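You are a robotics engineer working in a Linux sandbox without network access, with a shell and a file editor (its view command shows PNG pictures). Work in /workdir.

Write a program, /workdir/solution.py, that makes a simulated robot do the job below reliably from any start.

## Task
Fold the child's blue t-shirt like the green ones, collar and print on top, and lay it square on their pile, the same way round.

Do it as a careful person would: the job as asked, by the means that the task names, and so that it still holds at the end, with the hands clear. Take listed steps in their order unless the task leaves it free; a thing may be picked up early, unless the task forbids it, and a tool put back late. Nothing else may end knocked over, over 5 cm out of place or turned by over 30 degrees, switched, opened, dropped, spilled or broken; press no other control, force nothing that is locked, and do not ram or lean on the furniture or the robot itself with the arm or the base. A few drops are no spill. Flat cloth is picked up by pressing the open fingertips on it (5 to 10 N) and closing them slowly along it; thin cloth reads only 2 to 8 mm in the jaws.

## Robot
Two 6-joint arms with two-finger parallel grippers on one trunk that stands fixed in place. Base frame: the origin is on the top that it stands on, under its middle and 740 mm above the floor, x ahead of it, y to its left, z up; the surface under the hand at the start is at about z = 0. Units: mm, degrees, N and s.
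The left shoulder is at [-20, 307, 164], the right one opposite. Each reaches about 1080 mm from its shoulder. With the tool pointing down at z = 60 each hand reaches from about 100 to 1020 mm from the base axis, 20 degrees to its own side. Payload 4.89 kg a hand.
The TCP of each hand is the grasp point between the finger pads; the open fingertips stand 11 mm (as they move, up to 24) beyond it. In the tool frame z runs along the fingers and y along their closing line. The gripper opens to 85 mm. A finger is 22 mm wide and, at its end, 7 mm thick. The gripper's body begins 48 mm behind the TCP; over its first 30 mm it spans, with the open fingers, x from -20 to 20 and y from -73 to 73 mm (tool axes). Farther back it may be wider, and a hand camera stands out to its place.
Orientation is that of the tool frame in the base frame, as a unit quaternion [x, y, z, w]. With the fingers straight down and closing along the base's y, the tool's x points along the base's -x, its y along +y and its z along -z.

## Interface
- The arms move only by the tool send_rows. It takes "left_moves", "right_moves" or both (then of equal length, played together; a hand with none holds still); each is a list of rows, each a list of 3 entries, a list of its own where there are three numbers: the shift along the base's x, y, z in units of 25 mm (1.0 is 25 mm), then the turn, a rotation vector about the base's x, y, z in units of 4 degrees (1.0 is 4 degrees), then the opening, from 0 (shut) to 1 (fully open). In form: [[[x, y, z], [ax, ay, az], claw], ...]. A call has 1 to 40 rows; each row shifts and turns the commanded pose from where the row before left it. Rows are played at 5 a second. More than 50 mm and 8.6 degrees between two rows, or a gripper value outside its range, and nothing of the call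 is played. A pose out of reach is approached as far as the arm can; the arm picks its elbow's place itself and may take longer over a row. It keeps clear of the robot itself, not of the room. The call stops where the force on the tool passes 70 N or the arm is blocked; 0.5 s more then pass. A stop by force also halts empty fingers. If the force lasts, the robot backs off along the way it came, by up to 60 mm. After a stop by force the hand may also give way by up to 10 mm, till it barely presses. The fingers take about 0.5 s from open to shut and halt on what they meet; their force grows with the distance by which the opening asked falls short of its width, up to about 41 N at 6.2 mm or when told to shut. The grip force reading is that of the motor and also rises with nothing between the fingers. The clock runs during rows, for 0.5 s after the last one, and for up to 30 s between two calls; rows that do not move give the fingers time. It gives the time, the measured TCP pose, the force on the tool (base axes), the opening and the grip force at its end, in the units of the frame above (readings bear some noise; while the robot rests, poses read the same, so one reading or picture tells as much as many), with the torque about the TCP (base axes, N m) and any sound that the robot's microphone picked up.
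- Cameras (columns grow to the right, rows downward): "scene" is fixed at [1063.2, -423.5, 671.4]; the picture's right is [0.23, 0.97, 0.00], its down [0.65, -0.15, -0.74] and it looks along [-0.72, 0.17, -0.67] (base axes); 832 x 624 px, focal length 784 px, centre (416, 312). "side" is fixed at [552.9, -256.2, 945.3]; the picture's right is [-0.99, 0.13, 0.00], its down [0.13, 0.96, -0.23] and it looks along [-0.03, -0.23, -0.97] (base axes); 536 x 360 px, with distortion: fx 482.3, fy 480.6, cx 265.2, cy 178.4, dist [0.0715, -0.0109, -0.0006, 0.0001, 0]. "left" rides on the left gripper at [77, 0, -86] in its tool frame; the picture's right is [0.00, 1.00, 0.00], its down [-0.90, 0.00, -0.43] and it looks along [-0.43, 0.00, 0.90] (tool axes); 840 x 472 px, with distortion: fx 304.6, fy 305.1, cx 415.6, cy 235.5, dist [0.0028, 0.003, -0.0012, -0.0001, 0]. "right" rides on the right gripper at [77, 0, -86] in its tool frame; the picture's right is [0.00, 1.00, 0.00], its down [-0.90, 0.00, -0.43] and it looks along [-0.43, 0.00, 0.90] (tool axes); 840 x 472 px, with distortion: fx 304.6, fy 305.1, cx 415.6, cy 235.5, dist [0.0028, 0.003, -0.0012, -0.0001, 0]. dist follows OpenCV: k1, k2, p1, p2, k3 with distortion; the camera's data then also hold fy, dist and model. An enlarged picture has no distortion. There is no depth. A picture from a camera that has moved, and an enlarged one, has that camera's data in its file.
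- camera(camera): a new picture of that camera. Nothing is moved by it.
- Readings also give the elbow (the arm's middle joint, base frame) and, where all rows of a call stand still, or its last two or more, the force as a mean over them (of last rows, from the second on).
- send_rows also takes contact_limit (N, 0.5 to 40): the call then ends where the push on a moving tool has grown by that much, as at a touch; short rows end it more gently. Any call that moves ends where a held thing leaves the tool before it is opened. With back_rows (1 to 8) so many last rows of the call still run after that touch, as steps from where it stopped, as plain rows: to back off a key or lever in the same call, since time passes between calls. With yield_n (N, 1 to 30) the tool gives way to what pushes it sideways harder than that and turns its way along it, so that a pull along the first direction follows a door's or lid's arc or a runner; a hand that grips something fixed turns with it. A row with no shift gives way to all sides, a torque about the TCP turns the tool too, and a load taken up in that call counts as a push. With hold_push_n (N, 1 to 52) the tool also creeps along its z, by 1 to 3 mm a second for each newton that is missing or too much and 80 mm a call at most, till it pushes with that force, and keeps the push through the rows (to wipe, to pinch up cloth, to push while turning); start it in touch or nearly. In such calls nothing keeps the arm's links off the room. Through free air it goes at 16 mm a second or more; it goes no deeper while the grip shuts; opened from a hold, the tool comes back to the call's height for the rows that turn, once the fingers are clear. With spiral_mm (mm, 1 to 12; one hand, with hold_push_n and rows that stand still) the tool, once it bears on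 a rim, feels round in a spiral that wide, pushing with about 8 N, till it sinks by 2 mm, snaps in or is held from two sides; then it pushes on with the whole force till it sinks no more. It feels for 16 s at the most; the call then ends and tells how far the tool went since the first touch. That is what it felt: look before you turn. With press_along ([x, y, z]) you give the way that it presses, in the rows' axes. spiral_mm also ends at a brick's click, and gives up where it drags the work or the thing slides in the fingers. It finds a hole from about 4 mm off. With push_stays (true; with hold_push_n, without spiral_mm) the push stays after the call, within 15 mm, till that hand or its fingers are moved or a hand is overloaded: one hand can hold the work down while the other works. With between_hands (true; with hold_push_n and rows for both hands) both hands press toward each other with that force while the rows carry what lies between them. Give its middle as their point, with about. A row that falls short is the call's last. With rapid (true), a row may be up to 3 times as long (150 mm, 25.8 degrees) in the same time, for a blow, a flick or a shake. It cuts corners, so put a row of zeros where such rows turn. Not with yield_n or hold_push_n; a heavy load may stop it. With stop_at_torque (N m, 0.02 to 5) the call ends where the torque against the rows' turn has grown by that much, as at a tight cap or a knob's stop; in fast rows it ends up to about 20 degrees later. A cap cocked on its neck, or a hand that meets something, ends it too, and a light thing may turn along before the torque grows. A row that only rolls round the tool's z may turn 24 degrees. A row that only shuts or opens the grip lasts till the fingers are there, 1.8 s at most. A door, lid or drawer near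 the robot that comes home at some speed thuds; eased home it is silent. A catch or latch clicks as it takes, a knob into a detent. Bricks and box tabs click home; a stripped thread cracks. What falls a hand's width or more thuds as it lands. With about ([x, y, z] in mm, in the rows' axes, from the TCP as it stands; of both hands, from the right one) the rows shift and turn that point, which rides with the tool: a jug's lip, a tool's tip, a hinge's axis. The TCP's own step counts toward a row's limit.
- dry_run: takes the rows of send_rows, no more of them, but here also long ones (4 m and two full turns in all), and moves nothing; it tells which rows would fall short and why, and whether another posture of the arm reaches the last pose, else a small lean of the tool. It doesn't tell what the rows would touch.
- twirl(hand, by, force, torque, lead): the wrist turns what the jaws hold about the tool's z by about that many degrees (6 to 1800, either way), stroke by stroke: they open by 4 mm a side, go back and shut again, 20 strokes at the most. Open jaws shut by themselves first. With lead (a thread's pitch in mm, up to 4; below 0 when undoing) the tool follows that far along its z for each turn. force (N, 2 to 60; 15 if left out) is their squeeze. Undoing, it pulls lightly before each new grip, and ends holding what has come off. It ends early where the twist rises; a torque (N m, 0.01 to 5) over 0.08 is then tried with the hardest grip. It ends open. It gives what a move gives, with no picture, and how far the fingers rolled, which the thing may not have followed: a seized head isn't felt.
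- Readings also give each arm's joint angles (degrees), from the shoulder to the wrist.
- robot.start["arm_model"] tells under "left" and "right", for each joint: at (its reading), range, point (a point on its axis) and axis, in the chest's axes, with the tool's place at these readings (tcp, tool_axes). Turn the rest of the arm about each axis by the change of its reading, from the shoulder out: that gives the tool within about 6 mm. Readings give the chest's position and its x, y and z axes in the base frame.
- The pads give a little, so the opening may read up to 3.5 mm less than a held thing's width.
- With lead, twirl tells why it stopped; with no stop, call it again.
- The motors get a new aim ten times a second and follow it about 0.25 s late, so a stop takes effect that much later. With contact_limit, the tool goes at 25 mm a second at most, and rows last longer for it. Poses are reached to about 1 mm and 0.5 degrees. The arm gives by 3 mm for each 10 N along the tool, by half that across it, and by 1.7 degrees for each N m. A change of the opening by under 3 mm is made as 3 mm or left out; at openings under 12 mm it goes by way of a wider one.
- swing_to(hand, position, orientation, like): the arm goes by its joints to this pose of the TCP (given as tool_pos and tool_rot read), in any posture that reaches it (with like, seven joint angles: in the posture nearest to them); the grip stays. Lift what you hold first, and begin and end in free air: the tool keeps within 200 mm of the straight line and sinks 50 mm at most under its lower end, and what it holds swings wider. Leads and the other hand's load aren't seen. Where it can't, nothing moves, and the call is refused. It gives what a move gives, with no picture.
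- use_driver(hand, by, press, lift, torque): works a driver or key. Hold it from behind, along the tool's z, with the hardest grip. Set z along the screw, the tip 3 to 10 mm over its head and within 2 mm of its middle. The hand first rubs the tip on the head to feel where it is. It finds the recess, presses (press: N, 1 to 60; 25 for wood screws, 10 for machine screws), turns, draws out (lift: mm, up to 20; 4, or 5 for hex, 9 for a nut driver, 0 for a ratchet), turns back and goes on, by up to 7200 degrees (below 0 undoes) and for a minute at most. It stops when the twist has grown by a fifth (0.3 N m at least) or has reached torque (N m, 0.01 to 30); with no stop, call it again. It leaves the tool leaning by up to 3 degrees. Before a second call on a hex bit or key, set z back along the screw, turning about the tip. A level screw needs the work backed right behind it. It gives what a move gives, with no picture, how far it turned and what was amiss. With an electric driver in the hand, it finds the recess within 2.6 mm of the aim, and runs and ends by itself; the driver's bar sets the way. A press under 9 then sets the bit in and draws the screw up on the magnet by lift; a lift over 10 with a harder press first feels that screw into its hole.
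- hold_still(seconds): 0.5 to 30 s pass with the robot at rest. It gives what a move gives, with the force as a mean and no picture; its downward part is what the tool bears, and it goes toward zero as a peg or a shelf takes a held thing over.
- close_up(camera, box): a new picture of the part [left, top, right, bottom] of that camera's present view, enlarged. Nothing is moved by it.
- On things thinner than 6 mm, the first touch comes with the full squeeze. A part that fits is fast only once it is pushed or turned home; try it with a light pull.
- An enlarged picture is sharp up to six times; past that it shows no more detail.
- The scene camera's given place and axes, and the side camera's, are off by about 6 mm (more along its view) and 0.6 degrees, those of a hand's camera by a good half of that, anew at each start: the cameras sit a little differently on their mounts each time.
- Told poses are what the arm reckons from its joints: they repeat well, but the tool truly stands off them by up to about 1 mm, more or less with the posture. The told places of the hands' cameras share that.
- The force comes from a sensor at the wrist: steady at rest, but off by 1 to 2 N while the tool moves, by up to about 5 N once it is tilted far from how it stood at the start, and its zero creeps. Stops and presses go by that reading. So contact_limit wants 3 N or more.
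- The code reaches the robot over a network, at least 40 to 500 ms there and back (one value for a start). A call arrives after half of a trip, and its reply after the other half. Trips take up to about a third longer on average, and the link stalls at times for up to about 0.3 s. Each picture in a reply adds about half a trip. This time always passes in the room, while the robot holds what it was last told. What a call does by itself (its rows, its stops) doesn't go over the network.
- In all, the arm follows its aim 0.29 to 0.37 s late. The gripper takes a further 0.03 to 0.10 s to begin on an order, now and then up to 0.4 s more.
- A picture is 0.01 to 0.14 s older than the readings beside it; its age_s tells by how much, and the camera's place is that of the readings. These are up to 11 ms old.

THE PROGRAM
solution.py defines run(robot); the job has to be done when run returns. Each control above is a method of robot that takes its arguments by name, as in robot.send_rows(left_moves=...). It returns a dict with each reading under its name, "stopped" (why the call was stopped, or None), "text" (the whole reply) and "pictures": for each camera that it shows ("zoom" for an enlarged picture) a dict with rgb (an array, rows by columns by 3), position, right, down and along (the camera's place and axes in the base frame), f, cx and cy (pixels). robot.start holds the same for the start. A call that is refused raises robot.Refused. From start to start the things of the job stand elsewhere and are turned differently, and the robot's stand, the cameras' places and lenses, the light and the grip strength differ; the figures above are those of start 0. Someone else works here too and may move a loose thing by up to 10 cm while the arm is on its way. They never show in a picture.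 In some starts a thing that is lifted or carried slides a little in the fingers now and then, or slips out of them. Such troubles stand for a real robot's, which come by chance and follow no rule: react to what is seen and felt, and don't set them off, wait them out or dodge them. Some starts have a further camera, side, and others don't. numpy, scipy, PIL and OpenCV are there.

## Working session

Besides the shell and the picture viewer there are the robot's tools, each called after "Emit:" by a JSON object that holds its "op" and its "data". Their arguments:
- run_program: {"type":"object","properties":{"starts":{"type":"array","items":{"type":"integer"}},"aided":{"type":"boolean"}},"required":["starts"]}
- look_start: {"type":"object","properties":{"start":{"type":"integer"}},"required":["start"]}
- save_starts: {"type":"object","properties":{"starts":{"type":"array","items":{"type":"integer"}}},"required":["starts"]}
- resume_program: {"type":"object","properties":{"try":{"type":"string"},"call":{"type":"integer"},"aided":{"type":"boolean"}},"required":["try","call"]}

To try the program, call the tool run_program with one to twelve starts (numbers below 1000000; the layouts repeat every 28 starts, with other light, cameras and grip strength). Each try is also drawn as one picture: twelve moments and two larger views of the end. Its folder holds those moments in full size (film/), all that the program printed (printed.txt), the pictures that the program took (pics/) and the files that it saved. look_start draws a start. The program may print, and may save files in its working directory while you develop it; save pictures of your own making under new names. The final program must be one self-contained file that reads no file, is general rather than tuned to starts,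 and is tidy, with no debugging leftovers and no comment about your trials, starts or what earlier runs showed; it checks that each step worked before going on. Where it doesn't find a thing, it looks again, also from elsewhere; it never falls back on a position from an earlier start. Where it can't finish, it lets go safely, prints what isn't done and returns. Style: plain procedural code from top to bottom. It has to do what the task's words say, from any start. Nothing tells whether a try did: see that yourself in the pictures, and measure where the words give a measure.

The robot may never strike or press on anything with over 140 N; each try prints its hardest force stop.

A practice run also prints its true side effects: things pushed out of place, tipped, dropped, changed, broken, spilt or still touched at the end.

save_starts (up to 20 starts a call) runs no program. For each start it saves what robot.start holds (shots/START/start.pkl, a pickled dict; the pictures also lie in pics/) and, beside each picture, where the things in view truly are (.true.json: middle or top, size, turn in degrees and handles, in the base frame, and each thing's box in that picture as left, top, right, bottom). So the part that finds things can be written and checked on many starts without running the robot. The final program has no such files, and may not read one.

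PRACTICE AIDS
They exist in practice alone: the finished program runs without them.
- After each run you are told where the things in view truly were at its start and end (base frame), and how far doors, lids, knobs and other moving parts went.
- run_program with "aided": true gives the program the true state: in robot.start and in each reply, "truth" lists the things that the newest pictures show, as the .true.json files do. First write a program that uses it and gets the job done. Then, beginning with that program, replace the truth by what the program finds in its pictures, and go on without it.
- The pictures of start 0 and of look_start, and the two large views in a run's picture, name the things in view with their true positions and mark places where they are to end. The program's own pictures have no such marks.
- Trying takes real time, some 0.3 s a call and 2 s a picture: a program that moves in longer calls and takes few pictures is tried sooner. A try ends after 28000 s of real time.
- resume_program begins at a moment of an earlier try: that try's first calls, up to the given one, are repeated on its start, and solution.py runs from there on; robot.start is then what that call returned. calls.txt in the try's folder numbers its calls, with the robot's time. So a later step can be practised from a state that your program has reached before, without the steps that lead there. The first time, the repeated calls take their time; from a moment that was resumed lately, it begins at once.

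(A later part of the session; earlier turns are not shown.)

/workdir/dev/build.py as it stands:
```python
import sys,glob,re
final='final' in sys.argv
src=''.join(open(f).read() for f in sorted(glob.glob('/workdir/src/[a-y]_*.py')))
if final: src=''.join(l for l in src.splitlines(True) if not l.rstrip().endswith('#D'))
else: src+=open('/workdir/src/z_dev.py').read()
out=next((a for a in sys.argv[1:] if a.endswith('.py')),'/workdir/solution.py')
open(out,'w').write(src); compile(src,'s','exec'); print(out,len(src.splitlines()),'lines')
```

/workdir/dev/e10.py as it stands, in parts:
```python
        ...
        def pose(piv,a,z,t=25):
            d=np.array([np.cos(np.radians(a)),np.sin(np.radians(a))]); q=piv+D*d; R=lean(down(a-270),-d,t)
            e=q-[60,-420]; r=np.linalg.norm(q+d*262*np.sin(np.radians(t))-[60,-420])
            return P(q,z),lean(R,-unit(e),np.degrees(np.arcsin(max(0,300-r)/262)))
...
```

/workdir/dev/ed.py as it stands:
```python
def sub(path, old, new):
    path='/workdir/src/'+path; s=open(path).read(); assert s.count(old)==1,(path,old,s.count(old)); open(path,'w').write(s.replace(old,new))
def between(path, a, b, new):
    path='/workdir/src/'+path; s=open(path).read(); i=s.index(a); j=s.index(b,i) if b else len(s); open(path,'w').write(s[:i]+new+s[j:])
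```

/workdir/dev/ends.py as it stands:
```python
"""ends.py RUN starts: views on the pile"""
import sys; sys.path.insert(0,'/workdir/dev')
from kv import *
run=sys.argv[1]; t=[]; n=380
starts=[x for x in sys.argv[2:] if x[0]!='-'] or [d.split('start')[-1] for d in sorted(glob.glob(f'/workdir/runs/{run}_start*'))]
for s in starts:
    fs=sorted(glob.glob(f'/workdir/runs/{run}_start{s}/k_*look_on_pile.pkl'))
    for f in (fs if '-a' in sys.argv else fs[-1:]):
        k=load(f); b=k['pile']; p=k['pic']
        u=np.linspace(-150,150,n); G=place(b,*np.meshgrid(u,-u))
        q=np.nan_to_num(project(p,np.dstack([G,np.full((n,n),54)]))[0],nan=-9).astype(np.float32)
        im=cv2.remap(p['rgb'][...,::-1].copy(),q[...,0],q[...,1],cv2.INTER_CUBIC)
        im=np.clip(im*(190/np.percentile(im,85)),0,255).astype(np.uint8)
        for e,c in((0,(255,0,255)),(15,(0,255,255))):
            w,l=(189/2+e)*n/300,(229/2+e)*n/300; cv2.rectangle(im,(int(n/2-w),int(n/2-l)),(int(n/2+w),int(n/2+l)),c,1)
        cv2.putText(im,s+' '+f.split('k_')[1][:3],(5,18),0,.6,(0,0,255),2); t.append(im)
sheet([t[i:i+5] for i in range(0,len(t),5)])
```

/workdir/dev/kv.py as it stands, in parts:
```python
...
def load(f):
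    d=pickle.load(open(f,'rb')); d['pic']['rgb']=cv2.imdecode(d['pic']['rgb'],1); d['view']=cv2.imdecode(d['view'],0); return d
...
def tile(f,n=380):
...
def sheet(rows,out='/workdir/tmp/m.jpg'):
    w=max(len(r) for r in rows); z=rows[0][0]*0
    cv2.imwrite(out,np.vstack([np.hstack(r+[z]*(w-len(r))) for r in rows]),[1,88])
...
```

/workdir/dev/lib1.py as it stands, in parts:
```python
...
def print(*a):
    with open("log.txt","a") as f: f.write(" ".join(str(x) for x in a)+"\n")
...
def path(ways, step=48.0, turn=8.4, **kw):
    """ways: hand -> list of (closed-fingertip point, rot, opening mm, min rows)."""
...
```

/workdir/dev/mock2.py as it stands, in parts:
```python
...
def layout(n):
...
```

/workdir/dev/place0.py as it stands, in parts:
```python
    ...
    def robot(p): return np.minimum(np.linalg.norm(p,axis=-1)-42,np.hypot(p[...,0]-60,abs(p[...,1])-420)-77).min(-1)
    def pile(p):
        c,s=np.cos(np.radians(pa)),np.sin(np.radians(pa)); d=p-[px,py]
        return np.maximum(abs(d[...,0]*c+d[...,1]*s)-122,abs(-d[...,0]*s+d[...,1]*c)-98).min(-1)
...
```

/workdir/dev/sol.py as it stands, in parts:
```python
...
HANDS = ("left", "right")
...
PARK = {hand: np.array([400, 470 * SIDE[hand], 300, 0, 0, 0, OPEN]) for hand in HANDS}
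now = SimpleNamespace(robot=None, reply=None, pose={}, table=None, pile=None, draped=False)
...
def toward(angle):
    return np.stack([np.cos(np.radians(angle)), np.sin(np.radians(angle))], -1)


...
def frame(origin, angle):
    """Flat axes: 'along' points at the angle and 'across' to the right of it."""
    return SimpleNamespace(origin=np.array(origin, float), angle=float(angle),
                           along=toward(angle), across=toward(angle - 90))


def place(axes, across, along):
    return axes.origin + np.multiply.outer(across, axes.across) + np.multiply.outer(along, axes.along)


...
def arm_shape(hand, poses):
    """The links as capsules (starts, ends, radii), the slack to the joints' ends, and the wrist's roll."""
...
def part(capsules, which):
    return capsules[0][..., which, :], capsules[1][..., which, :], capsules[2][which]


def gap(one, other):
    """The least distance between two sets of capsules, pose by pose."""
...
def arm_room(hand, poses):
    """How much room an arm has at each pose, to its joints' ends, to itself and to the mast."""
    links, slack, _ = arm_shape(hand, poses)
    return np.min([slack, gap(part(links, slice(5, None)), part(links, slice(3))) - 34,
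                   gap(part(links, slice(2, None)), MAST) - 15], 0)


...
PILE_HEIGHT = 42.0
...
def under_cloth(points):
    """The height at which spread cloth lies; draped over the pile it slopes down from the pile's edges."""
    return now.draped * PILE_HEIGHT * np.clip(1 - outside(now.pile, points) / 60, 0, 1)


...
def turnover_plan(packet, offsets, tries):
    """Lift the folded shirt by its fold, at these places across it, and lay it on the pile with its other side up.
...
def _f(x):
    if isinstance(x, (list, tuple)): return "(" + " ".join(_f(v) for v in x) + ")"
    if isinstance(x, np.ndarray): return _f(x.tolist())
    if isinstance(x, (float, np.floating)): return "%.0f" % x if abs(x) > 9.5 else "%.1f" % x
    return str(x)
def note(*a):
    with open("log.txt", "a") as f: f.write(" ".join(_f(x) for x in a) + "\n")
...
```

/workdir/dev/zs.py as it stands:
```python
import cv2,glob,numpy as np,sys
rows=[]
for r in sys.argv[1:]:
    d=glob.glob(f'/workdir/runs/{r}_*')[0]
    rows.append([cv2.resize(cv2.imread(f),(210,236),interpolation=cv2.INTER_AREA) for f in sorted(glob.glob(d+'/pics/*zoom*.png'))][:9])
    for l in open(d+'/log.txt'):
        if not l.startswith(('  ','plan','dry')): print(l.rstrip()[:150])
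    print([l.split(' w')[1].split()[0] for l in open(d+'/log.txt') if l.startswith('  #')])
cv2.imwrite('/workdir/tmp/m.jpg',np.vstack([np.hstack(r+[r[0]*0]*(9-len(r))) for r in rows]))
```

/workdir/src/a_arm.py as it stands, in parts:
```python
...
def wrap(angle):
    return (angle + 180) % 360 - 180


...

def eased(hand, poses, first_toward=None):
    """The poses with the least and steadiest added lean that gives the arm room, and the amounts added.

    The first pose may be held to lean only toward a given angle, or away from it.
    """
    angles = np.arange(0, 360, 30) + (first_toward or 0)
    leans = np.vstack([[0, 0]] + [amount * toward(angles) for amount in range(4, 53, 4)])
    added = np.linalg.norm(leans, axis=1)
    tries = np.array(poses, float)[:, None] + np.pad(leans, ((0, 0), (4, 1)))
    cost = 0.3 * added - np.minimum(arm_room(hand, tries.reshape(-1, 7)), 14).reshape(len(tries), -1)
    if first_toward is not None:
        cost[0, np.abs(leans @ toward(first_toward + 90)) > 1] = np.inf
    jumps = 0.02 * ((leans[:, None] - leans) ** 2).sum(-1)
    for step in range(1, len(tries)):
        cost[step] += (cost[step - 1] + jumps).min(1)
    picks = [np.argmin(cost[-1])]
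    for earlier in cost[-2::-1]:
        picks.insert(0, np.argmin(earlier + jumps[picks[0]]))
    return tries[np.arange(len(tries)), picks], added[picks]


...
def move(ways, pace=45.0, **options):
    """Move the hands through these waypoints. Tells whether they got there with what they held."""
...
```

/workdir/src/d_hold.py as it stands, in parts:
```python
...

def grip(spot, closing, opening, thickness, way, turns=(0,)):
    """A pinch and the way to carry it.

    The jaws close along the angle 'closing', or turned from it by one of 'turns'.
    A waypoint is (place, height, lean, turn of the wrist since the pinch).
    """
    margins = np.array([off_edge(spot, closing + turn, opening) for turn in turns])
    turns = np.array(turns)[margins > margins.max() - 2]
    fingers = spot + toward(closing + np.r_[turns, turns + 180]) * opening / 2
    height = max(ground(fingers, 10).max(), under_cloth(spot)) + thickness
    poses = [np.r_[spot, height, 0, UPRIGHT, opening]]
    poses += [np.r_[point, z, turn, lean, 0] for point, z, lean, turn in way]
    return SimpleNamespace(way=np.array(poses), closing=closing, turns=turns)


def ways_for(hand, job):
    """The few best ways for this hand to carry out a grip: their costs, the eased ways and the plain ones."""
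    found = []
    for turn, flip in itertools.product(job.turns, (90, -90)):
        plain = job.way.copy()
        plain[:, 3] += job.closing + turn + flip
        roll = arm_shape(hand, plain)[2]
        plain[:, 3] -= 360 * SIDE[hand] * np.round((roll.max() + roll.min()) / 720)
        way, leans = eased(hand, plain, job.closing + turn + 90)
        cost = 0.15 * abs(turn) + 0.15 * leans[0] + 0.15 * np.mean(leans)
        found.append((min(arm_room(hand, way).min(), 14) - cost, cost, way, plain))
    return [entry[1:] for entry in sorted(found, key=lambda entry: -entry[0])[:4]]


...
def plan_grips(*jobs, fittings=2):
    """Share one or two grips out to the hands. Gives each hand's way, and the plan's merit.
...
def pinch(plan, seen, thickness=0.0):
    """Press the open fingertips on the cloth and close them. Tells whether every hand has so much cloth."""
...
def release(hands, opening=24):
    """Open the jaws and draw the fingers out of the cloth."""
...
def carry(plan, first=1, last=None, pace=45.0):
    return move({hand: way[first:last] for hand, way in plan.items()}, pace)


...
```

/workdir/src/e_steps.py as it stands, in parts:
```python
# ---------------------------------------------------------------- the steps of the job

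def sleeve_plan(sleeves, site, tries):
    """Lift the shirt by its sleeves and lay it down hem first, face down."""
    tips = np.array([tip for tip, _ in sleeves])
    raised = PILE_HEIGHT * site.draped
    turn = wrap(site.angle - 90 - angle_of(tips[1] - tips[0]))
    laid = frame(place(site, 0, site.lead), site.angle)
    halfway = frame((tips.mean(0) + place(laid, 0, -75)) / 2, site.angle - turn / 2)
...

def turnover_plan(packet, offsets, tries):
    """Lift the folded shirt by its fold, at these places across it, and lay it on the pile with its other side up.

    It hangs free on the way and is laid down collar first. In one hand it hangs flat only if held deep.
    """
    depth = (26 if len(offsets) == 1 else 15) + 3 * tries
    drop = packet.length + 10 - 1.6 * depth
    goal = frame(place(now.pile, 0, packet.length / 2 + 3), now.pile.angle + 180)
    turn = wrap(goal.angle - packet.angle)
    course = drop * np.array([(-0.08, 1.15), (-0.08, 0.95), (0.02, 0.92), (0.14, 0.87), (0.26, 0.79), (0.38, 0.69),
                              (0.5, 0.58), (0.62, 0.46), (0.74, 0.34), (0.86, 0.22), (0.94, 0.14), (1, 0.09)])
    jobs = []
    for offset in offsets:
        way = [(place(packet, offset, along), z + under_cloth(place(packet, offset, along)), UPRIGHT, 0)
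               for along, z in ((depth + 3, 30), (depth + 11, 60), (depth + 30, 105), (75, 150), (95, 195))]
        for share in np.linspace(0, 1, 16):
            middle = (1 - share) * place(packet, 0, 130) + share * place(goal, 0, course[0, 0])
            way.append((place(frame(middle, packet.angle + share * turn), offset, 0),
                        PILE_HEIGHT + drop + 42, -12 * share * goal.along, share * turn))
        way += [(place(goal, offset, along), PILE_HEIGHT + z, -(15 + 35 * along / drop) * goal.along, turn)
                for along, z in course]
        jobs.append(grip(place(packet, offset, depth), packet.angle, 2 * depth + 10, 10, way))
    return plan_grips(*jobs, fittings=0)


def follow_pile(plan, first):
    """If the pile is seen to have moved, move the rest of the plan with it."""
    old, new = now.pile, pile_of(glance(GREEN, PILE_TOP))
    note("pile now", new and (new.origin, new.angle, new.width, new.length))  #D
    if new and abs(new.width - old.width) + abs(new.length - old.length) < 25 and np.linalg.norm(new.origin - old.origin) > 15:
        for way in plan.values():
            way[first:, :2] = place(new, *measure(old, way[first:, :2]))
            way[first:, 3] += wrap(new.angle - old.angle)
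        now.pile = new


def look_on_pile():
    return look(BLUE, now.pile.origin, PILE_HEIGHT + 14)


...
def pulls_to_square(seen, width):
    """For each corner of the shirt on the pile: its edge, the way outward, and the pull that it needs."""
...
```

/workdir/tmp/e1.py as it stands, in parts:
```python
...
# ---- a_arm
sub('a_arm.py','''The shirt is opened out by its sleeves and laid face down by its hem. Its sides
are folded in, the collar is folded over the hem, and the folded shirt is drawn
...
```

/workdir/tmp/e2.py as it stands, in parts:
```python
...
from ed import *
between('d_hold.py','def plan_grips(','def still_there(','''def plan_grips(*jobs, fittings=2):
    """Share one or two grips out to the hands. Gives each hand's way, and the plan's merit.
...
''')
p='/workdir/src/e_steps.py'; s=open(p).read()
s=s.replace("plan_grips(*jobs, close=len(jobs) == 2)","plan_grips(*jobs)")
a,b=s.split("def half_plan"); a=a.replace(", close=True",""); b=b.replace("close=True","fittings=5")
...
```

Emit:
{"op": "resume_program", "data": {"try": "023_start1010", "call": 87, "aided": true}}

```text
start 1010: the program ran to its end; ended at 232 s after 22 calls; force stops 0; side effects: none; picture: runs/028_start1010/film.png
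truly, at the start (base frame, mm): blue t-shirt middle [356.0, 7.0, 21.0], its own corners (two of the hem, then the upper outer ends) [[320.0, -14.0, 3.0], [325.0, -38.0, 2.0], [428.0, -57.0, 1.0], [219.0, 4.0, 2.0]], the middle of its top edge [324.0, 44.0, 1.0], 28% lying open
truly, at the end (base frame, mm): blue t-shirt middle [133.0, -228.0, 62.0], its own corners (two of the hem, then the upper outer ends) [[19.0, -241.0, 53.0], [87.0, -158.0, 53.0], [94.0, -237.0, 81.0], [143.0, -191.0, 58.0]], the middle of its top edge [44.0, -162.0, 43.0], 22% lying open; folded green t-shirt middle [119.0, -208.0, 31.0], turned 55.0 degrees; folded green t-shirt middle [103.0, -209.0, 10.0], turned 52.0 degrees
```

```bash
cd /workdir; export OMP_NUM_THREADS=1 OPENBLAS_NUM_THREADS=1; cut -c1-200 runs/028_start1010/log.txt; python dev/ends.py 028 -a
```

```text
  #1 t=192.4 real 2 (l (433 130 402) w84.8 F (0.7 -0.7 -0.5) off0) (r (400 -470 324) w85.1 F (0.7 -0.6 0.2) off0) 
   T ((462 93 16) (448 188 7.0) (386 76 5.0) (350 181 14) (466 141 2.0)) 0.27 39
  pic 0 run left
packet (255 109) 12 182 222 12 186 37536
plan -138 (left (256 175 10 -78 0.0 0.0 40) (234 -215 61 -128 -40 30 0.0)) (right (283 49 10 -78 0.0 0.0 40) (155 -318 61 -128 -31 -8.6 0.0))
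plan 14 (right (280 114 10 102 0.0 0.0 62) (181 -256 59 52 -42 23 0.0))
  #3 t=199.1 real 11 (l (400 470 324) w84.8 F (0.7 -0.4 0.1) off1) (r (280 115 98) w63.2 F (0.7 -0.2 -0.5) off0) 
   T ((462 93 16) (448 188 7.0) (386 76 5.0) (350 181 14) (466 141 2.0)) 0.27 39
  pic 1 still_there right
still right 0.0 23956
dry every row is in reach
  #6 t=201.0 real 8 (r (280 114 29) w63.2 F (0.4 -0.7 1.0) off1) 
  #7 t=202.4 real 20 (r (280 114 26) w63.2 F (0.5 -0.8 4.1) off1) 
  #8 t=203.9 real 21 (r (281 114 25) w63.5 F (1.2 0.1 6.2) off0) 
  #9 t=205.8 real 33 (r (281 114 32) w7.2 F (1.0 0.2 9.5) off0) 
  #10 t=214.6 real 108 (r (70 -99 298) w6.5 F (0.9 -0.1 -1.0) off0) 
  #11 t=216.1 real 18 (r (22 -135 297) w6.5 F (1.0 -0.1 -0.3) off1) 
   T ((3.0 -191 113) (40 -112 111) (-14 -171 189) (47 -100 202) (1.0 -137 97)) 0.10 306
  pic 2 glance left
   T ((1.0 -191 114) (41 -112 111) (-15 -171 189) (47 -100 202) (1.0 -136 97)) 0.10 306
  pic 3 glance right
pile now ((121 -213) 146 192 218)
  #14 t=221.8 real 64 (r (197 -266 75) w5.9 F (0.8 0.3 0.9) off1) 
  #15 t=223.6 real 18 (r (218 -275 154) w23.9 F (1.6 -0.1 0.6) off1) 
  #16 t=226.2 real 22 (l (400 469 324) w84.8 F (0.5 -0.3 0.1) off1) (r (193 -211 401) w84.8 F (0.5 -0.2 0.2) off2) 
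   T ((19 -241 53) (87 -158 53) (94 -237 81) (143 -191 58) (44 -162 43)) 0.22 117
  pic 4 look_on_pile right
  #18 t=228.5 real 10 (l (400 470 324) w84.8 F (0.7 -0.4 0.0) off1) (r (354 -210 402) w84.8 F (0.9 -0.4 0.0) off2) 
   T ((19 -241 53) (87 -158 53) (94 -237 81) (143 -191 58) (44 -162 43)) 0.22 117
  pic 5 look_on_pile right
  #20 t=231.5 real 7 (l (400 469 324) w84.8 F (0.6 -0.6 0.2) off1) (r (64 -211 401) w84.8 F (0.7 0.0 0.3) off1) 
   T ((19 -241 53) (87 -158 53) (94 -237 81) (143 -191 58) (44 -162 43)) 0.22 117
  pic 6 look_on_pile right
pulls (26 14 6.8 31) -6.1
   T ((19 -241 53) (87 -158 53) (94 -237 81) (143 -191 58) (44 -162 43)) 0.22 117
```

View /workdir/tmp/m.jpg

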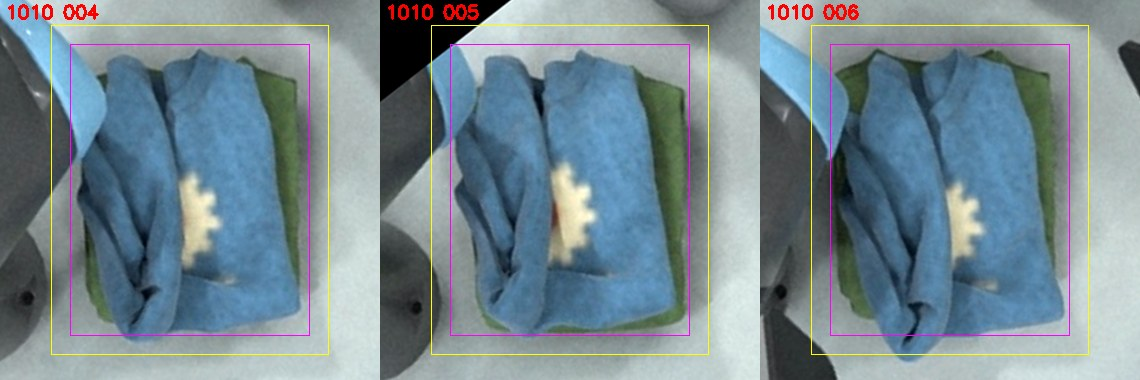

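```bash
cd /workdir; export OMP_NUM_THREADS=1 OPENBLAS_NUM_THREADS=1; python dev/build.py /workdir/dev/sol.py; cat > dev/tp.py <<'E'
"""turnover plans for all layouts: clearance of the cloth to the arm"""
import sys; sys.path.insert(0,'/workdir/dev')
from mock2 import *
import re
S={}
for f in ('mk1','mk2'):
    for l in open(f'/workdir/tmp/{f}.txt'):
        m=re.match(r'(\d+) st 8 site \(\((\S+) (\S+)\) (\S+) (\d)',l)
        if m: S[int(m[1])]=[float(x) for x in m.groups()[1:]]
def setup(n):
    L=layout(n); now.pile=L['pile']; now.table=L['table']; x,y,a,d=S[n]; now.draped=bool(d)
    site=frame((x,y),a); p=frame(place(site,0,45 if d else 195),a); p.width,p.length=182,218
    return p
def cloth(way,hand,p):
    drop=185; out=[]
    goal=frame(place(now.pile,0,p.length/2+3),now.pile.angle+180)
    top=np.flatnonzero(way[:,2]==way[:,2].max())[-1]
    for i,w in enumerate(way):
        ac=toward(w[3]); lo=np.r_[w[:2],max(w[2]-drop,10)] if i<=top+1 else np.r_[goal.origin,50]
        st=np.array([w[:3]+np.r_[s*ac*92,0] for s in(-1,0,1)]); en=np.array([lo+np.r_[s*ac*92,0] for s in(-1,0,1)])
        out.append(min(gap(part(arm_shape(h,(w if h==hand else PARK[h])[None])[0],slice(5)),(st[None],en[None],np.zeros(3)))[0] for h in HANDS))
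    return np.array(out)
if __name__=='__main__':
  for n in [int(a) for a in sys.argv[1:] if a[0]!='-'] or range(28):
    p=setup(n); plan,m=sol.turnover_plan(p,[0],0); (h,w),=plan.items()
    c=cloth(w,h,p); g=toward(now.pile.angle+180); r=np.array([g[1],-g[0]])
    print(n,h[0],'%.0f'%m,sol._f(now.pile.origin),'clear',c[-15:].astype(int).tolist(),'min before',int(c[:-15].min()),'room',int(arm_room(h,w).min()),'lean',(w[-13::3,4:6]@g).astype(int).tolist(),'side',(w[-13::3,4:6]@r).astype(int).tolist())
E
python dev/tp.py
```

```text
/workdir/dev/sol.py 1264 lines
0 r 18 (400 -600) clear [139, 132, 131, 131, 135, 156, 176, 192, 199, 203, 206, 207, 207, 207, 207] min before 125 room 70 lean [-12, -15, -28, -40, -50] side [0, 0, 0, 0, 0]
1 r 15 (298 -488) clear [54, 30, 11, 10, 14, 16, 26, 36, 47, 47, 47, 47, 47, 47, 47] min before 80 room 19 lean [-12, -19, -28, -40, -50] side [0, 0, 0, 0, 0]
2 r 14 (126 -210) clear [105, 55, 23, 22, 20, 13, 3, -27, -26, -19, -3, 13, 29, 39, 47] min before 106 room 15 lean [-27, -23, -23, -31, -50] side [1, 0, 6, 12, 0]
3 r 17 (356 -450) clear [103, 87, 75, 75, 79, 91, 91, 91, 91, 91, 91, 91, 91, 91, 91] min before 123 room 55 lean [-12, -15, -28, -40, -50] side [0, 0, 0, 0, 0]
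4 r 15 (338 -517) clear [61, 61, 64, 64, 68, 79, 84, 84, 84, 84, 84, 84, 84, 84, 84] min before 65 room 27 lean [-12, -15, -28, -40, -49] side [0, 0, 0, 0, 0]
5 l 17 (452 52) clear [268, 270, 270, 270, 274, 280, 285, 289, 292, 296, 299, 302, 303, 303, 303] min before 181 room 52 lean [-12, -15, -28, -40, -50] side [0, 0, 0, 0, 0]
6 l 16 (406 -20) clear [179, 182, 185, 185, 189, 203, 215, 223, 224, 224, 224, 224, 224, 224, 224] min before 129 room 49 lean [-12, -15, -28, -40, -50] side [0, 0, 0, 0, 0]
7 r 18 (429 -578) clear [164, 156, 153, 153, 157, 177, 197, 210, 216, 220, 222, 224, 224, 224, 224] min before 142 room 90 lean [-11, -15, -28, -40, -49] side [0, 0, 0, 0, 0]
8 r 15 (308 -479) clear [57, 39, 30, 30, 35, 46, 46, 46, 46, 46, 46, 46, 46, 46, 46] min before 80 room 20 lean [-14, -18, -28, -40, -49] side [2, 2, 0, 0, 0]
9 l 17 (464 -5.5) clear [210, 216, 221, 221, 225, 239, 251, 257, 257, 257, 257, 257, 257, 257, 257] min before 125 room 50 lean [-12, -15, -28, -40, -50] side [0, 0, 0, 0, 0]
10 r 12 (312 -547) clear [75, 51, 38, 39, 43, 63, 83, 94, 94, 94, 94, 94, 94, 94, 94] min before 89 room 12 lean [-12, -15, -28, -40, -49] side [0, 0, 0, 0, 0]
11 r -3 (310 -508) clear [52, 31, -13, -13, -8, 20, 48, 71, 88, 88, 88, 88, 88, 88, 88] min before 85 room 12 lean [-15, -15, -28, -40, -50] side [-2, 0, 0, 0, 0]
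12 l 16 (403 32) clear [196, 199, 201, 201, 205, 218, 231, 238, 239, 239, 239, 239, 239, 239, 239] min before 148 room 48 lean [-12, -15, -28, -40, -50] side [0, 0, 0, 0, 0]
13 r 16 (346 -550) clear [107, 98, 89, 90, 94, 110, 120, 120, 120, 120, 120, 120, 120, 120, 120] min before 117 room 34 lean [-12, -15, -28, -40, -49] side [0, 0, 0, 0, 0]
14 r 18 (409 -651) clear [178, 189, 193, 193, 197, 213, 229, 238, 238, 238, 238, 238, 238, 238, 238] min before 123 room 84 lean [-12, -15, -28, -40, -50] side [0, 0, 0, 0, 0]
15 l 17 (366 -21) clear [159, 148, 137, 137, 141, 154, 167, 177, 180, 180, 180, 180, 180, 180, 180] min before 100 room 53 lean [-12, -15, -28, -40, -50] side [0, 0, 0, 0, 0]
16 l 18 (517 270) clear [269, 273, 277, 277, 277, 281, 285, 282, 273, 265, 259, 254, 250, 247, 244] min before 209 room 100 lean [-12, -15, -28, -40, -50] side [0, 0, 0, 0, 0]
17 r 17 (395 -509) clear [123, 131, 125, 125, 129, 145, 156, 156, 156, 156, 156, 156, 156, 156, 156] min before 116 room 63 lean [-12, -15, -28, -40, -50] side [0, 0, 0, 0, 0]
18 l 16 (511 -5.0) clear [263, 259, 255, 255, 259, 272, 284, 289, 289, 289, 289, 289, 289, 289, 289] min before 148 room 48 lean [-12, -15, -28, -40, -50] side [0, 0, 0, 0, 0]
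19 r 8 (295 -516) clear [54, 44, 25, 25, 29, 41, 56, 60, 60, 60, 60, 60, 60, 60, 60] min before 70 room 13 lean [-19, -19, -28, -40, -49] side [1, 0, 0, 0, 0]
20 l 16 (470 -25) clear [232, 230, 222, 222, 226, 240, 252, 258, 258, 258, 258, 258, 258, 258, 258] min before 148 room 48 lean [-11, -15, -28, -40, -50] side [0, 0, 0, 0, 0]
21 l 17 (400 28) clear [198, 203, 207, 207, 211, 224, 237, 244, 244, 244, 244, 244, 244, 244, 244] min before 125 room 50 lean [-12, -15, -28, -40, -50] side [0, 0, 0, 0, 0]
22 l 16 (510 -34) clear [253, 254, 250, 250, 254, 267, 279, 284, 284, 284, 284, 284, 284, 284, 284] min before 148 room 48 lean [-11, -15, -28, -40, -50] side [0, 0, 0, 0, 0]
23 l 17 (450 -56) clear [195, 188, 181, 181, 185, 199, 212, 219, 220, 220, 220, 220, 220, 220, 220] min before 101 room 53 lean [-12, -15, -28, -40, -50] side [0, 0, 0, 0, 0]
24 r 14 (322 -478) clear [64, 29, 4, 5, 9, 26, 53, 75, 92, 92, 92, 92, 92, 92, 92] min before 97 room 13 lean [-19, -15, -28, -40, -50] side [-1, 0, 0, 0, 0]
25 l 17 (450 -38) clear [206, 207, 209, 209, 213, 226, 239, 245, 246, 246, 246, 246, 246, 246, 246] min before 99 room 59 lean [-12, -15, -28, -40, -50] side [0, 0, 0, 0, 0]
26 r 16 (339 -446) clear [88, 70, 57, 57, 62, 74, 74, 74, 74, 74, 74, 74, 74, 74, 74] min before 109 room 37 lean [-12, -15, -28, -40, -50] side [0, 0, 0, 0, 0]
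27 l 16 (428 -13) clear [192, 196, 200, 200, 204, 217, 230, 237, 237, 237, 237, 237, 237, 237, 237] min before 134 room 48 lean [-12, -15, -28, -40, -50] side [0, 0, 0, 0, 0]
```

```bash
cd /workdir; export OMP_NUM_THREADS=1 OPENBLAS_NUM_THREADS=1; python - <<'E'
import sys; sys.path.insert(0,'dev')
from ed import *
sub('a_arm.py','''def eased(hand, poses, first_toward=None):
    """The poses with the least and steadiest added lean that gives the arm room, and the amounts added.

    The first pose may be held to lean only toward a given angle, or away from it.
    """''','''def eased(hand, poses, first_toward=None, cloth=None):
    """The poses with the least and steadiest added lean that gives the arm room, and the amounts added.

    The first pose may be held to lean only toward a given angle, or away from it.
    The arm's shoulder is kept off the cloth, where that is given as capsules for each pose.
    """''')
sub('a_arm.py','''    cost = 0.3 * added - np.minimum(arm_room(hand, tries.reshape(-1, 7)), 14).reshape(len(tries), -1)
''','''    room = arm_room(hand, tries.reshape(-1, 7))
    if cloth:
        cloth = np.repeat(cloth[0], len(leans), 0), np.repeat(cloth[1], len(leans), 0), cloth[2]
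        room = np.minimum(room, gap(part(arm_shape(hand, tries.reshape(-1, 7))[0], slice(3)), cloth))
    cost = 0.3 * added - np.minimum(room, 14).reshape(len(tries), -1)
''')
sub('d_hold.py',"def grip(spot, closing, opening, thickness, way, turns=(0,)):","def grip(spot, closing, opening, thickness, way, turns=(0,), cloth=None):")
sub('d_hold.py',"closing=closing, turns=turns)","closing=closing, turns=turns, cloth=cloth)")
sub('d_hold.py',"job.closing + turn + 90)","job.closing + turn + 90, job.cloth)")
between('e_steps.py','def turnover_plan','def follow_pile','''def turnover_plan(packet, offsets, tries):
    """Lift the folded shirt by its fold, at these places across it, and lay it on the pile with its other side up.

    It hangs free on the way and is laid down collar first. In one hand it hangs flat only if it is held deep.
    A stage is (axes in the fold's middle, height, backward lean of the fingers, how far the collar trails).
    """
    depth = (26 if len(offsets) == 1 else 15) + 3 * tries
    drop = packet.length + 10 - 1.6 * depth
    goal = frame(place(now.pile, 0, packet.length / 2 + 3), now.pile.angle + 180)
    turn = wrap(goal.angle - packet.angle)
    stages = [(frame(place(packet, 0, along), packet.angle), z + under_cloth(place(packet, 0, along)), 0, 0)
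              for along, z in ((depth + 3, 30), (depth + 11, 60), (depth + 30, 105), (75, 150), (95, 195))]
    for share in np.linspace(0, 1, 16):
        middle = (1 - share) * place(packet, 0, 130) + share * place(goal, 0, LAYING[0, 0] * drop)
        stages.append((frame(middle, packet.angle + share * turn), PILE_HEIGHT + drop + 42, 12 * share, 0))
    stages += [(frame(place(goal, 0, along), packet.angle + turn), PILE_HEIGHT + z, 15 + 35 * along / drop, max(along, 0))
               for along, z in drop * LAYING]
    edges = np.array([[[np.r_[place(axes, side * packet.width / 2, along), height] for side in (-1, 1)]
                       for along, height in ((0, z), (-trail, PILE_HEIGHT))] for axes, z, _, trail in stages[:1] + stages])
    jobs = []
    for offset in offsets:
        way = [(place(axes, offset, 0), z, -lean * axes.along, axes.angle - packet.angle) for axes, z, lean, _ in stages]
        jobs.append(grip(place(packet, offset, depth), packet.angle, 2 * depth + 10, 10, way,
                         cloth=(edges[:, 0], edges[:, 1], np.full(2, 8.0))))
    return plan_grips(*jobs, fittings=0)


''')
sub('e_steps.py','''the steps of the job

''','''the steps of the job

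# The way of a hanging cloth's top edge as it is laid down: onward from its bottom edge and up, in lengths of the cloth.
LAYING = np.array([(-0.08, 1.15), (-0.08, 0.95), (0.02, 0.92), (0.14, 0.87), (0.26, 0.79), (0.38, 0.69),
                   (0.5, 0.58), (0.62, 0.46), (0.74, 0.34), (0.86, 0.22), (0.94, 0.14), (1, 0.09)])


''')
E
python dev/build.py /workdir/dev/sol.py; python dev/tp.py 1 2 8 10 11 19 24 26
```

```text
/workdir/dev/sol.py 1276 lines
1 r 15 (298 -488) clear [56, 32, 24, 24, 28, 25, 26, 36, 47, 47, 47, 47, 47, 47, 47] min before 83 room 34 lean [-10, -15, -28, -40, -50] side [7, 3, 0, 0, 0]
2 r 14 (126 -210) clear [116, 89, 68, 67, 66, 37, 30, 27, 28, 24, 20, 21, 31, 40, 47] min before 106 room 14 lean [-12, -15, -6, -26, -50] side [0, 0, 9, 19, 0]
8 r 15 (308 -479) clear [59, 40, 30, 30, 35, 46, 46, 46, 46, 46, 46, 46, 46, 46, 46] min before 82 room 20 lean [-14, -18, -28, -40, -50] side [2, 2, 0, 0, 0]
10 r 14 (312 -547) clear [78, 53, 38, 39, 43, 63, 83, 94, 94, 94, 94, 94, 94, 94, 94] min before 90 room 12 lean [-12, -15, -28, -40, -50] side [0, 0, 0, 0, 0]
11 r 15 (310 -508) clear [54, 32, 36, 36, 40, 34, 48, 71, 88, 88, 88, 88, 88, 88, 88] min before 87 room 15 lean [-18, -17, -28, -40, -50] side [9, 3, 0, 0, 0]
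19 r 9 (295 -516) clear [56, 46, 25, 25, 29, 41, 56, 60, 60, 60, 60, 60, 60, 60, 60] min before 72 room 13 lean [-19, -19, -28, -40, -50] side [1, 0, 0, 0, 0]
24 r 14 (322 -478) clear [66, 27, 26, 26, 31, 26, 53, 75, 92, 92, 92, 92, 92, 92, 92] min before 99 room 13 lean [-17, -15, -28, -40, -50] side [6, 0, 0, 0, 0]
26 r 16 (339 -446) clear [89, 71, 57, 57, 62, 74, 74, 74, 74, 74, 74, 74, 74, 74, 74] min before 110 room 37 lean [-12, -15, -28, -40, -50] side [0, 0, 0, 0, 0]
```

```bash
cd /workdir; export OMP_NUM_THREADS=1 OPENBLAS_NUM_THREADS=1; for s in 1064 1065 1067 1079 1080 1090; do echo $s $(awk '/^packet/{p=1} p&&/^  #/{print}' runs/025_start$s/log.txt | grep -oE " w[0-9]\.[0-9] " | head -3 | tr -d '\n'); grep -A16 "^packet" runs/025_start$s/log.txt | grep -E "^packet|^   T" | cut -c1-120; done; python - <<'E'
import sys; sys.path.insert(0,'dev')
from kv import *
t=[]
for r in ('028_start1010','020_start1022','021_start1022','022_start1022'):
    fs=sorted(glob.glob(f'runs/{r}/k_*.pkl'))
    print(r,[f.split('/')[-1] for f in fs])
    for f in fs:
        d=load(f)
        if d['pose'][d['hand']][6]==0 and 'glance' in f: t.append(cv2.resize(d['pic']['rgb'][:,180:652,::-1],(470,470)))
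    g=[f for f in fs if 'look_on_pile' in f or '_run' in f]
    t.append(tile([f for f in fs if 'look_on_pile' in f][0] if any('look_on_pile' in f for f in fs) else fs[-1],470))
sheet([t[i:i+4] for i in range(0,len(t),4)])
E
```

```text
1064 w8.6 w3.9 w3.9
packet (317 34) -71 179 220 -72 183 37264
   T ((350 -172 7.0) (399 -148 4.0) (308 -100 13) (408 -58 18) (391 -163 2.0)) 0.27 40
   T ((279 -594 99) (304 -559 112) (248 -571 165) (304 -509 167) (292 -543 82)) 0.10 309
   T ((284 -595 99) (307 -558 112) (250 -571 164) (306 -509 168) (296 -542 83)) 0.10 309
1065 w8.4 w4.3 w4.1
packet (342 -17) 19 171 219 17 174 35140
   T ((548 22 6.0) (524 63 4.0) (466 -34 13) (430 48 20) (541 38 2.0)) 0.25 45
   T ((248 -425 103) (279 -380 109) (216 -386 185) (286 -362 188) (257 -384 103)) 0.11 307
   T ((249 -424 102) (280 -379 109) (216 -386 185) (287 -362 188) (257 -384 103)) 0.11 307
1067 w8.2 w4.4 w4.4
packet (327 25) -72 179 209 -74 182 34968
   T ((359 -175 4.0) (416 -161 5.0) (324 -93 14) (405 -54 17) (380 -164 2.0)) 0.26 40
   T ((253 -427 93) (292 -389 95) (240 -415 169) (298 -352 187) (263 -400 91)) 0.10 297
   T ((259 -432 93) (295 -390 95) (243 -418 169) (298 -352 187) (265 -403 91)) 0.11 297
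1079 w3.7 w3.7 w3.7
packet (146 -23) -3.4 185 203 -6.0 197 35476
   T ((331 -100 65) (337 -9.0 47) (233 -77 21) (249 -6.0 34) (333 -45 47)) 0.26 85
   T ((374 -82 72) (300 -51 67) (353 -157 121) (329 -103 89) (339 -129 56)) 0.12 285
   T ((370 -83 71) (298 -55 66) (354 -159 121) (327 -107 88) (338 -133 56)) 0.13 285
1080 w4.8 w4.4 w4.4
packet (337 -139) 2.5 190 228 0.0 196 39936
   T ((536 -181 7.0) (529 -108 4.0) (454 -188 5.0) (417 -111 24) (549 -134 2.0)) 0.28 38
   T ((550 148 111) (491 169 123) (525 121 191) (472 170 235) (464 107 103)) 0.11 318
   T ((550 149 111) (489 172 124) (525 122 190) (471 171 235) (464 110 103)) 0.11 318
1090 w7.5 w4.4 w4.4
packet (328 -8.4) 3.6 179 218 2.0 181 36848
   T ((525 -44 7.0) (530 27 6.0) (443 -54 5.0) (436 18 15) (530 -20 2.0)) 0.27 43
   T ((239 -407 116) (275 -363 97) (209 -389 181) (266 -372 192) (236 -397 103)) 0.10 305
   T ((237 -408 116) (274 -365 97) (208 -388 182) (265 -372 192) (233 -397 103)) 0.11 305
028_start1010 ['k_000_run.pkl', 'k_001_still_there.pkl', 'k_002_glance.pkl', 'k_003_glance.pkl', 'k_004_look_on_pile.pkl', 'k_005_look_on_pile.pkl', 'k_006_look_on_pile.pkl']
020_start1022 ['k_000_run.pkl', 'k_001_still_there.pkl', 'k_002_look_on_pile.pkl']
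021_start1022 ['k_000_run.pkl', 'k_001_still_there.pkl', 'k_002_look_on_pile.pkl']
022_start1022 ['k_000_run.pkl', 'k_001_still_there.pkl', 'k_002_look_on_pile.pkl', 'k_003_still_there.pkl', 'k_004_look_on_pile.pkl', 'k_005_still_there.pkl', 'k_006_look_on_pile.pkl']
```

View /workdir/tmp/m.jpg

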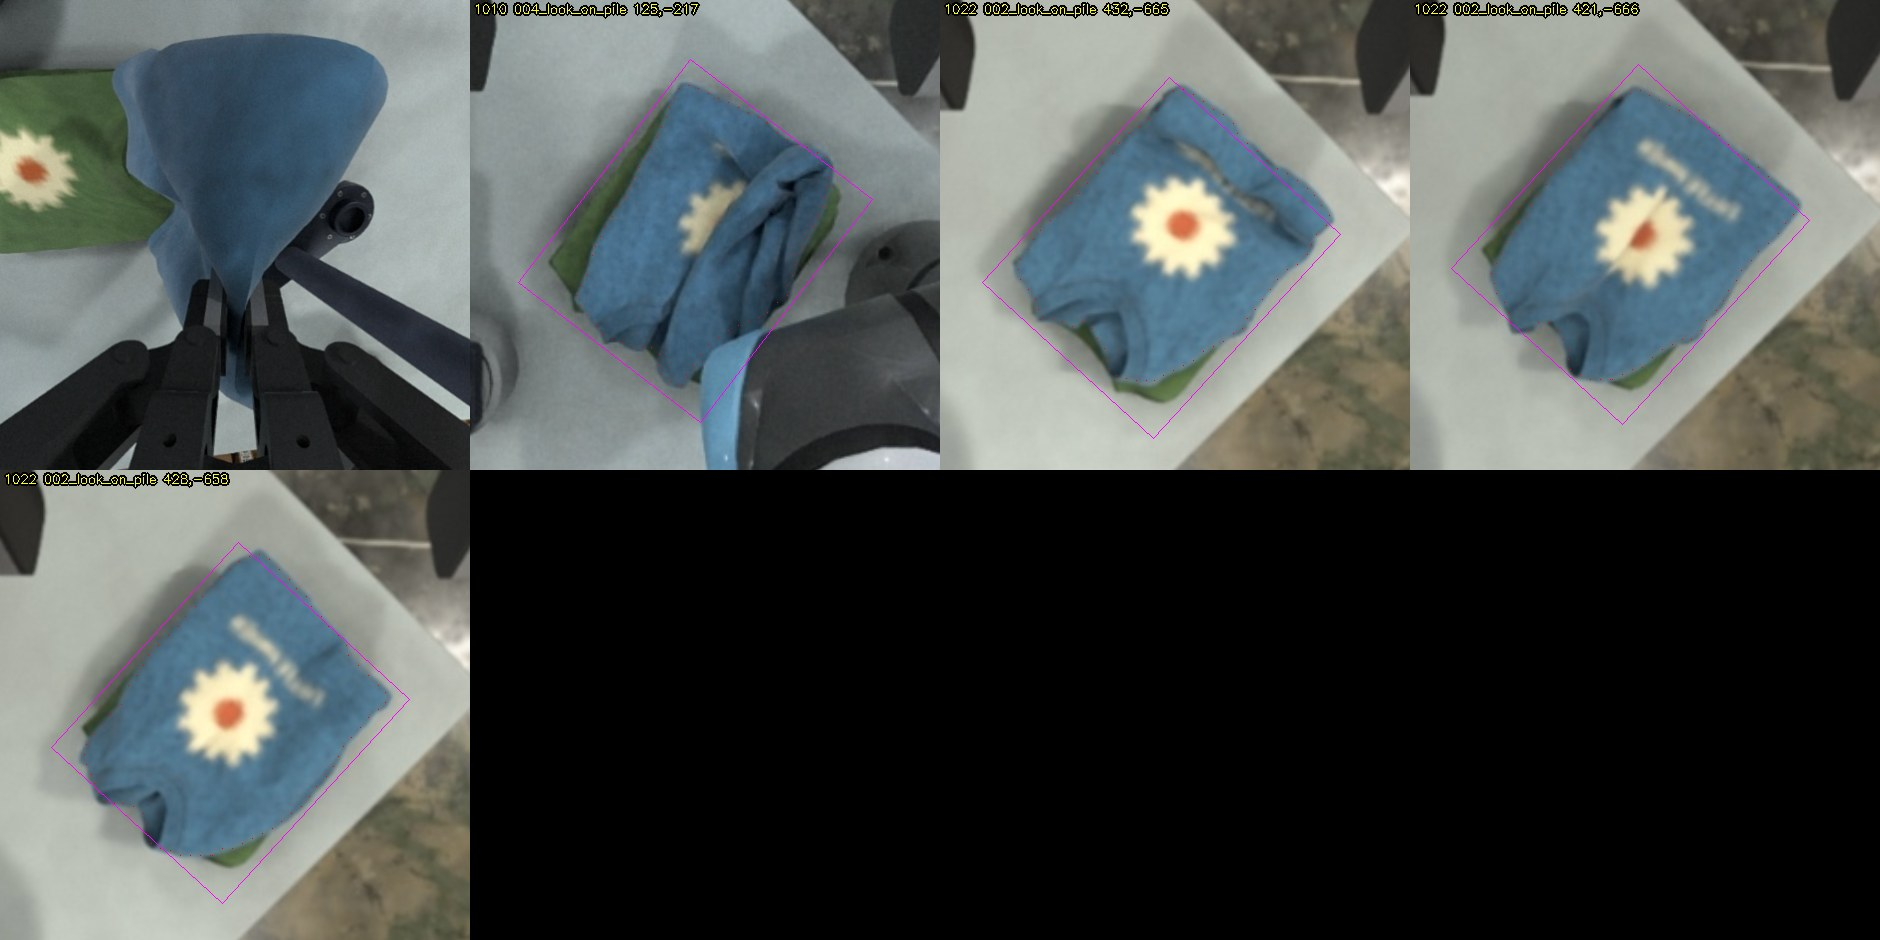

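```bash
cd /workdir; ls runs/025_start1065/film; cat dev/rv.py | head -40; python -c "
import cv2; print(cv2.imread('runs/025_start1065/film.png').shape)"
```

```text
00_0s.png
01_15s.png
02_64s.png
03_80s.png
04_107s.png
05_122s.png
06_148s.png
07_170s.png
08_204s.png
09_229s.png
10_271s.png
11_287s.png
"""rv.py RUNDIR x0,y0,x1,y1: scene crops and the last ortho view"""
import sys; sys.path.insert(0,'/workdir/dev')
from kv import *
rows=[]
x0,y0,x1,y1=map(int,sys.argv[1].split(','))
for d in sys.argv[2:]:
    d='/workdir/runs/'+d
    k=load(sorted(glob.glob(d+'/k_*.pkl'))[-1]); b=k['pile']
    im,to=ortho(k['pic'],b.origin,170,50,440)
    for e,c in((0,(255,0,255)),(15,(0,255,255))):
        cv2.polylines(im,[np.array([to(place(b,a*(b.width/2+e),g*(b.length/2+e))) for a,g in((1,1),(1,-1),(-1,-1),(-1,1))])],True,c,1)
    rows.append([cv2.resize(cv2.imread(f)[y0:y1,x0:x1],(440,440),interpolation=cv2.INTER_CUBIC) for f in sorted(glob.glob(d+'/pics/*scene.png'))[-3:]]+[im])
sheet(rows)
(1000, 1280, 3)
```

View /workdir/runs/025_start1065/film.png

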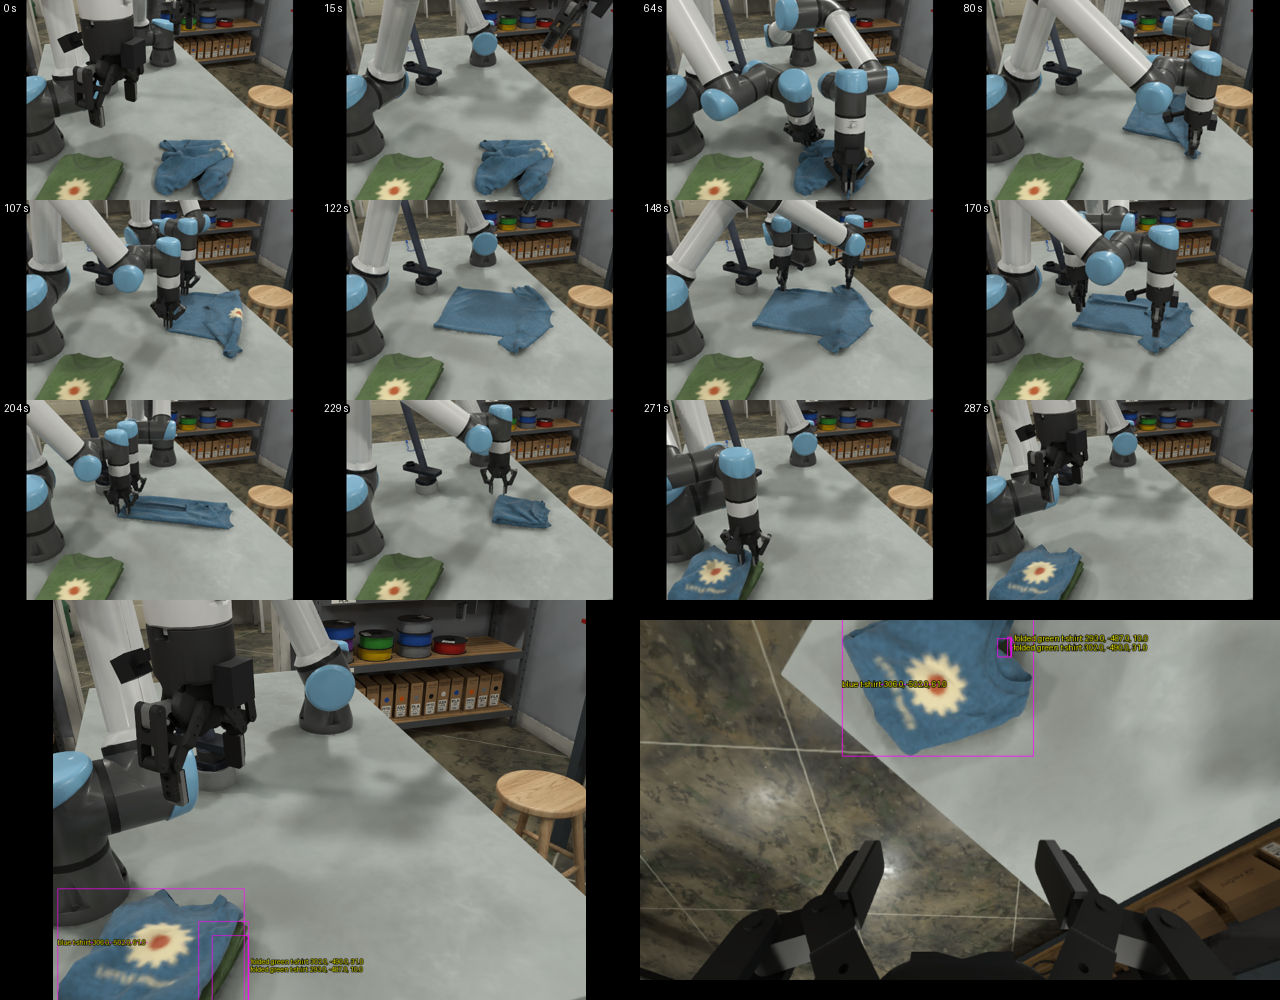

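```bash
cd /workdir; export OMP_NUM_THREADS=1 OPENBLAS_NUM_THREADS=1; cat > exp/rock.py <<'E'
packet=frame((255,110),12); packet.width,packet.length=182,223
plan,_=turnover_plan(packet,[0],-1)
globals()["still_there"]=lambda *a:True
if pinch(plan,None):
    carry(plan,1,7,20)
    base=now.pose["right"].copy()
    def shot(tag):
        r=robot.close_up(camera="scene",box=[460,130,700,400])
        th=[t for t in r.get("truth",[]) if "blue" in t["name"]]
        note(tag,*[t["own_corners"]+[t["neck"]] for t in th])
    shot("lifted")
    for k in range(4):
        if now.reply["right_width"]<4.8: break
        p=base.copy(); p[4:6]=-40*packet.along; q=base.copy(); q[4:6]=20*packet.along
        move({"right":[p,q,base]}); shot("lean")
    carry(plan,7,None,22); release(plan)
    seen=look_on_pile(); pulls_to_square(seen,186)
E
python dev/rs.py 023 1010 exp/rock.py
```

```text
(no output)
```

Emit:
{"op": "resume_program", "data": {"try": "023_start1010", "call": 87, "aided": true}}

```text
start 1010: the program ran to its end; ended at 238 s after 19 calls; force stops 0; side effects: none; picture: runs/029_start1010/film.png
truly, at the start (base frame, mm): blue t-shirt middle [356.0, 7.0, 21.0], its own corners (two of the hem, then the upper outer ends) [[320.0, -14.0, 3.0], [325.0, -38.0, 2.0], [428.0, -57.0, 1.0], [219.0, 4.0, 2.0]], the middle of its top edge [324.0, 44.0, 1.0], 28% lying open
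truly, at the end (base frame, mm): blue t-shirt middle [127.0, -223.0, 60.0], its own corners (two of the hem, then the upper outer ends) [[0.0, -223.0, 54.0], [92.0, -136.0, 65.0], [85.0, -241.0, 71.0], [143.0, -175.0, 52.0]], the middle of its top edge [33.0, -159.0, 47.0], 24% lying open; folded green t-shirt middle [119.0, -208.0, 31.0], turned 55.0 degrees; folded green t-shirt middle [103.0, -209.0, 10.0], turned 52.0 degrees
```

```bash
cd /workdir; export OMP_NUM_THREADS=1 OPENBLAS_NUM_THREADS=1; python dev/zs.py 029; cp tmp/m.jpg tmp/a.jpg; grep "  T" runs/029*/log.txt | tail -1; python dev/ends.py 029 -a; python - <<'E'
import cv2,numpy as np
a,b=cv2.imread('/workdir/tmp/a.jpg')[:,:1140],cv2.imread('/workdir/tmp/m.jpg'); b=np.pad(b,((0,0),(0,1140-b.shape[1]),(0,0))); cv2.imwrite('/workdir/tmp/m.jpg',np.vstack([a,b]))
E
```

```text
lifted ((414 84 114) (389 172 116) (388 95 187) (374 181 207) (367 127 94))
lean ((408 83 97) (388 174 111) (385 100 181) (377 181 200) (358 127 93))
pulls (17 14 9.5 28) 3.4
['84.8', '56.3', '56.3', '56.9', '7.6', '4.9', '4.3', '4.0', '4.0', '23.9', '84.8', '84.8', '84.8']
   T ((0.0 -223 54) (92 -136 65) (85 -241 71) (143 -175 52) (33 -159 47)) 0.24 117
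```

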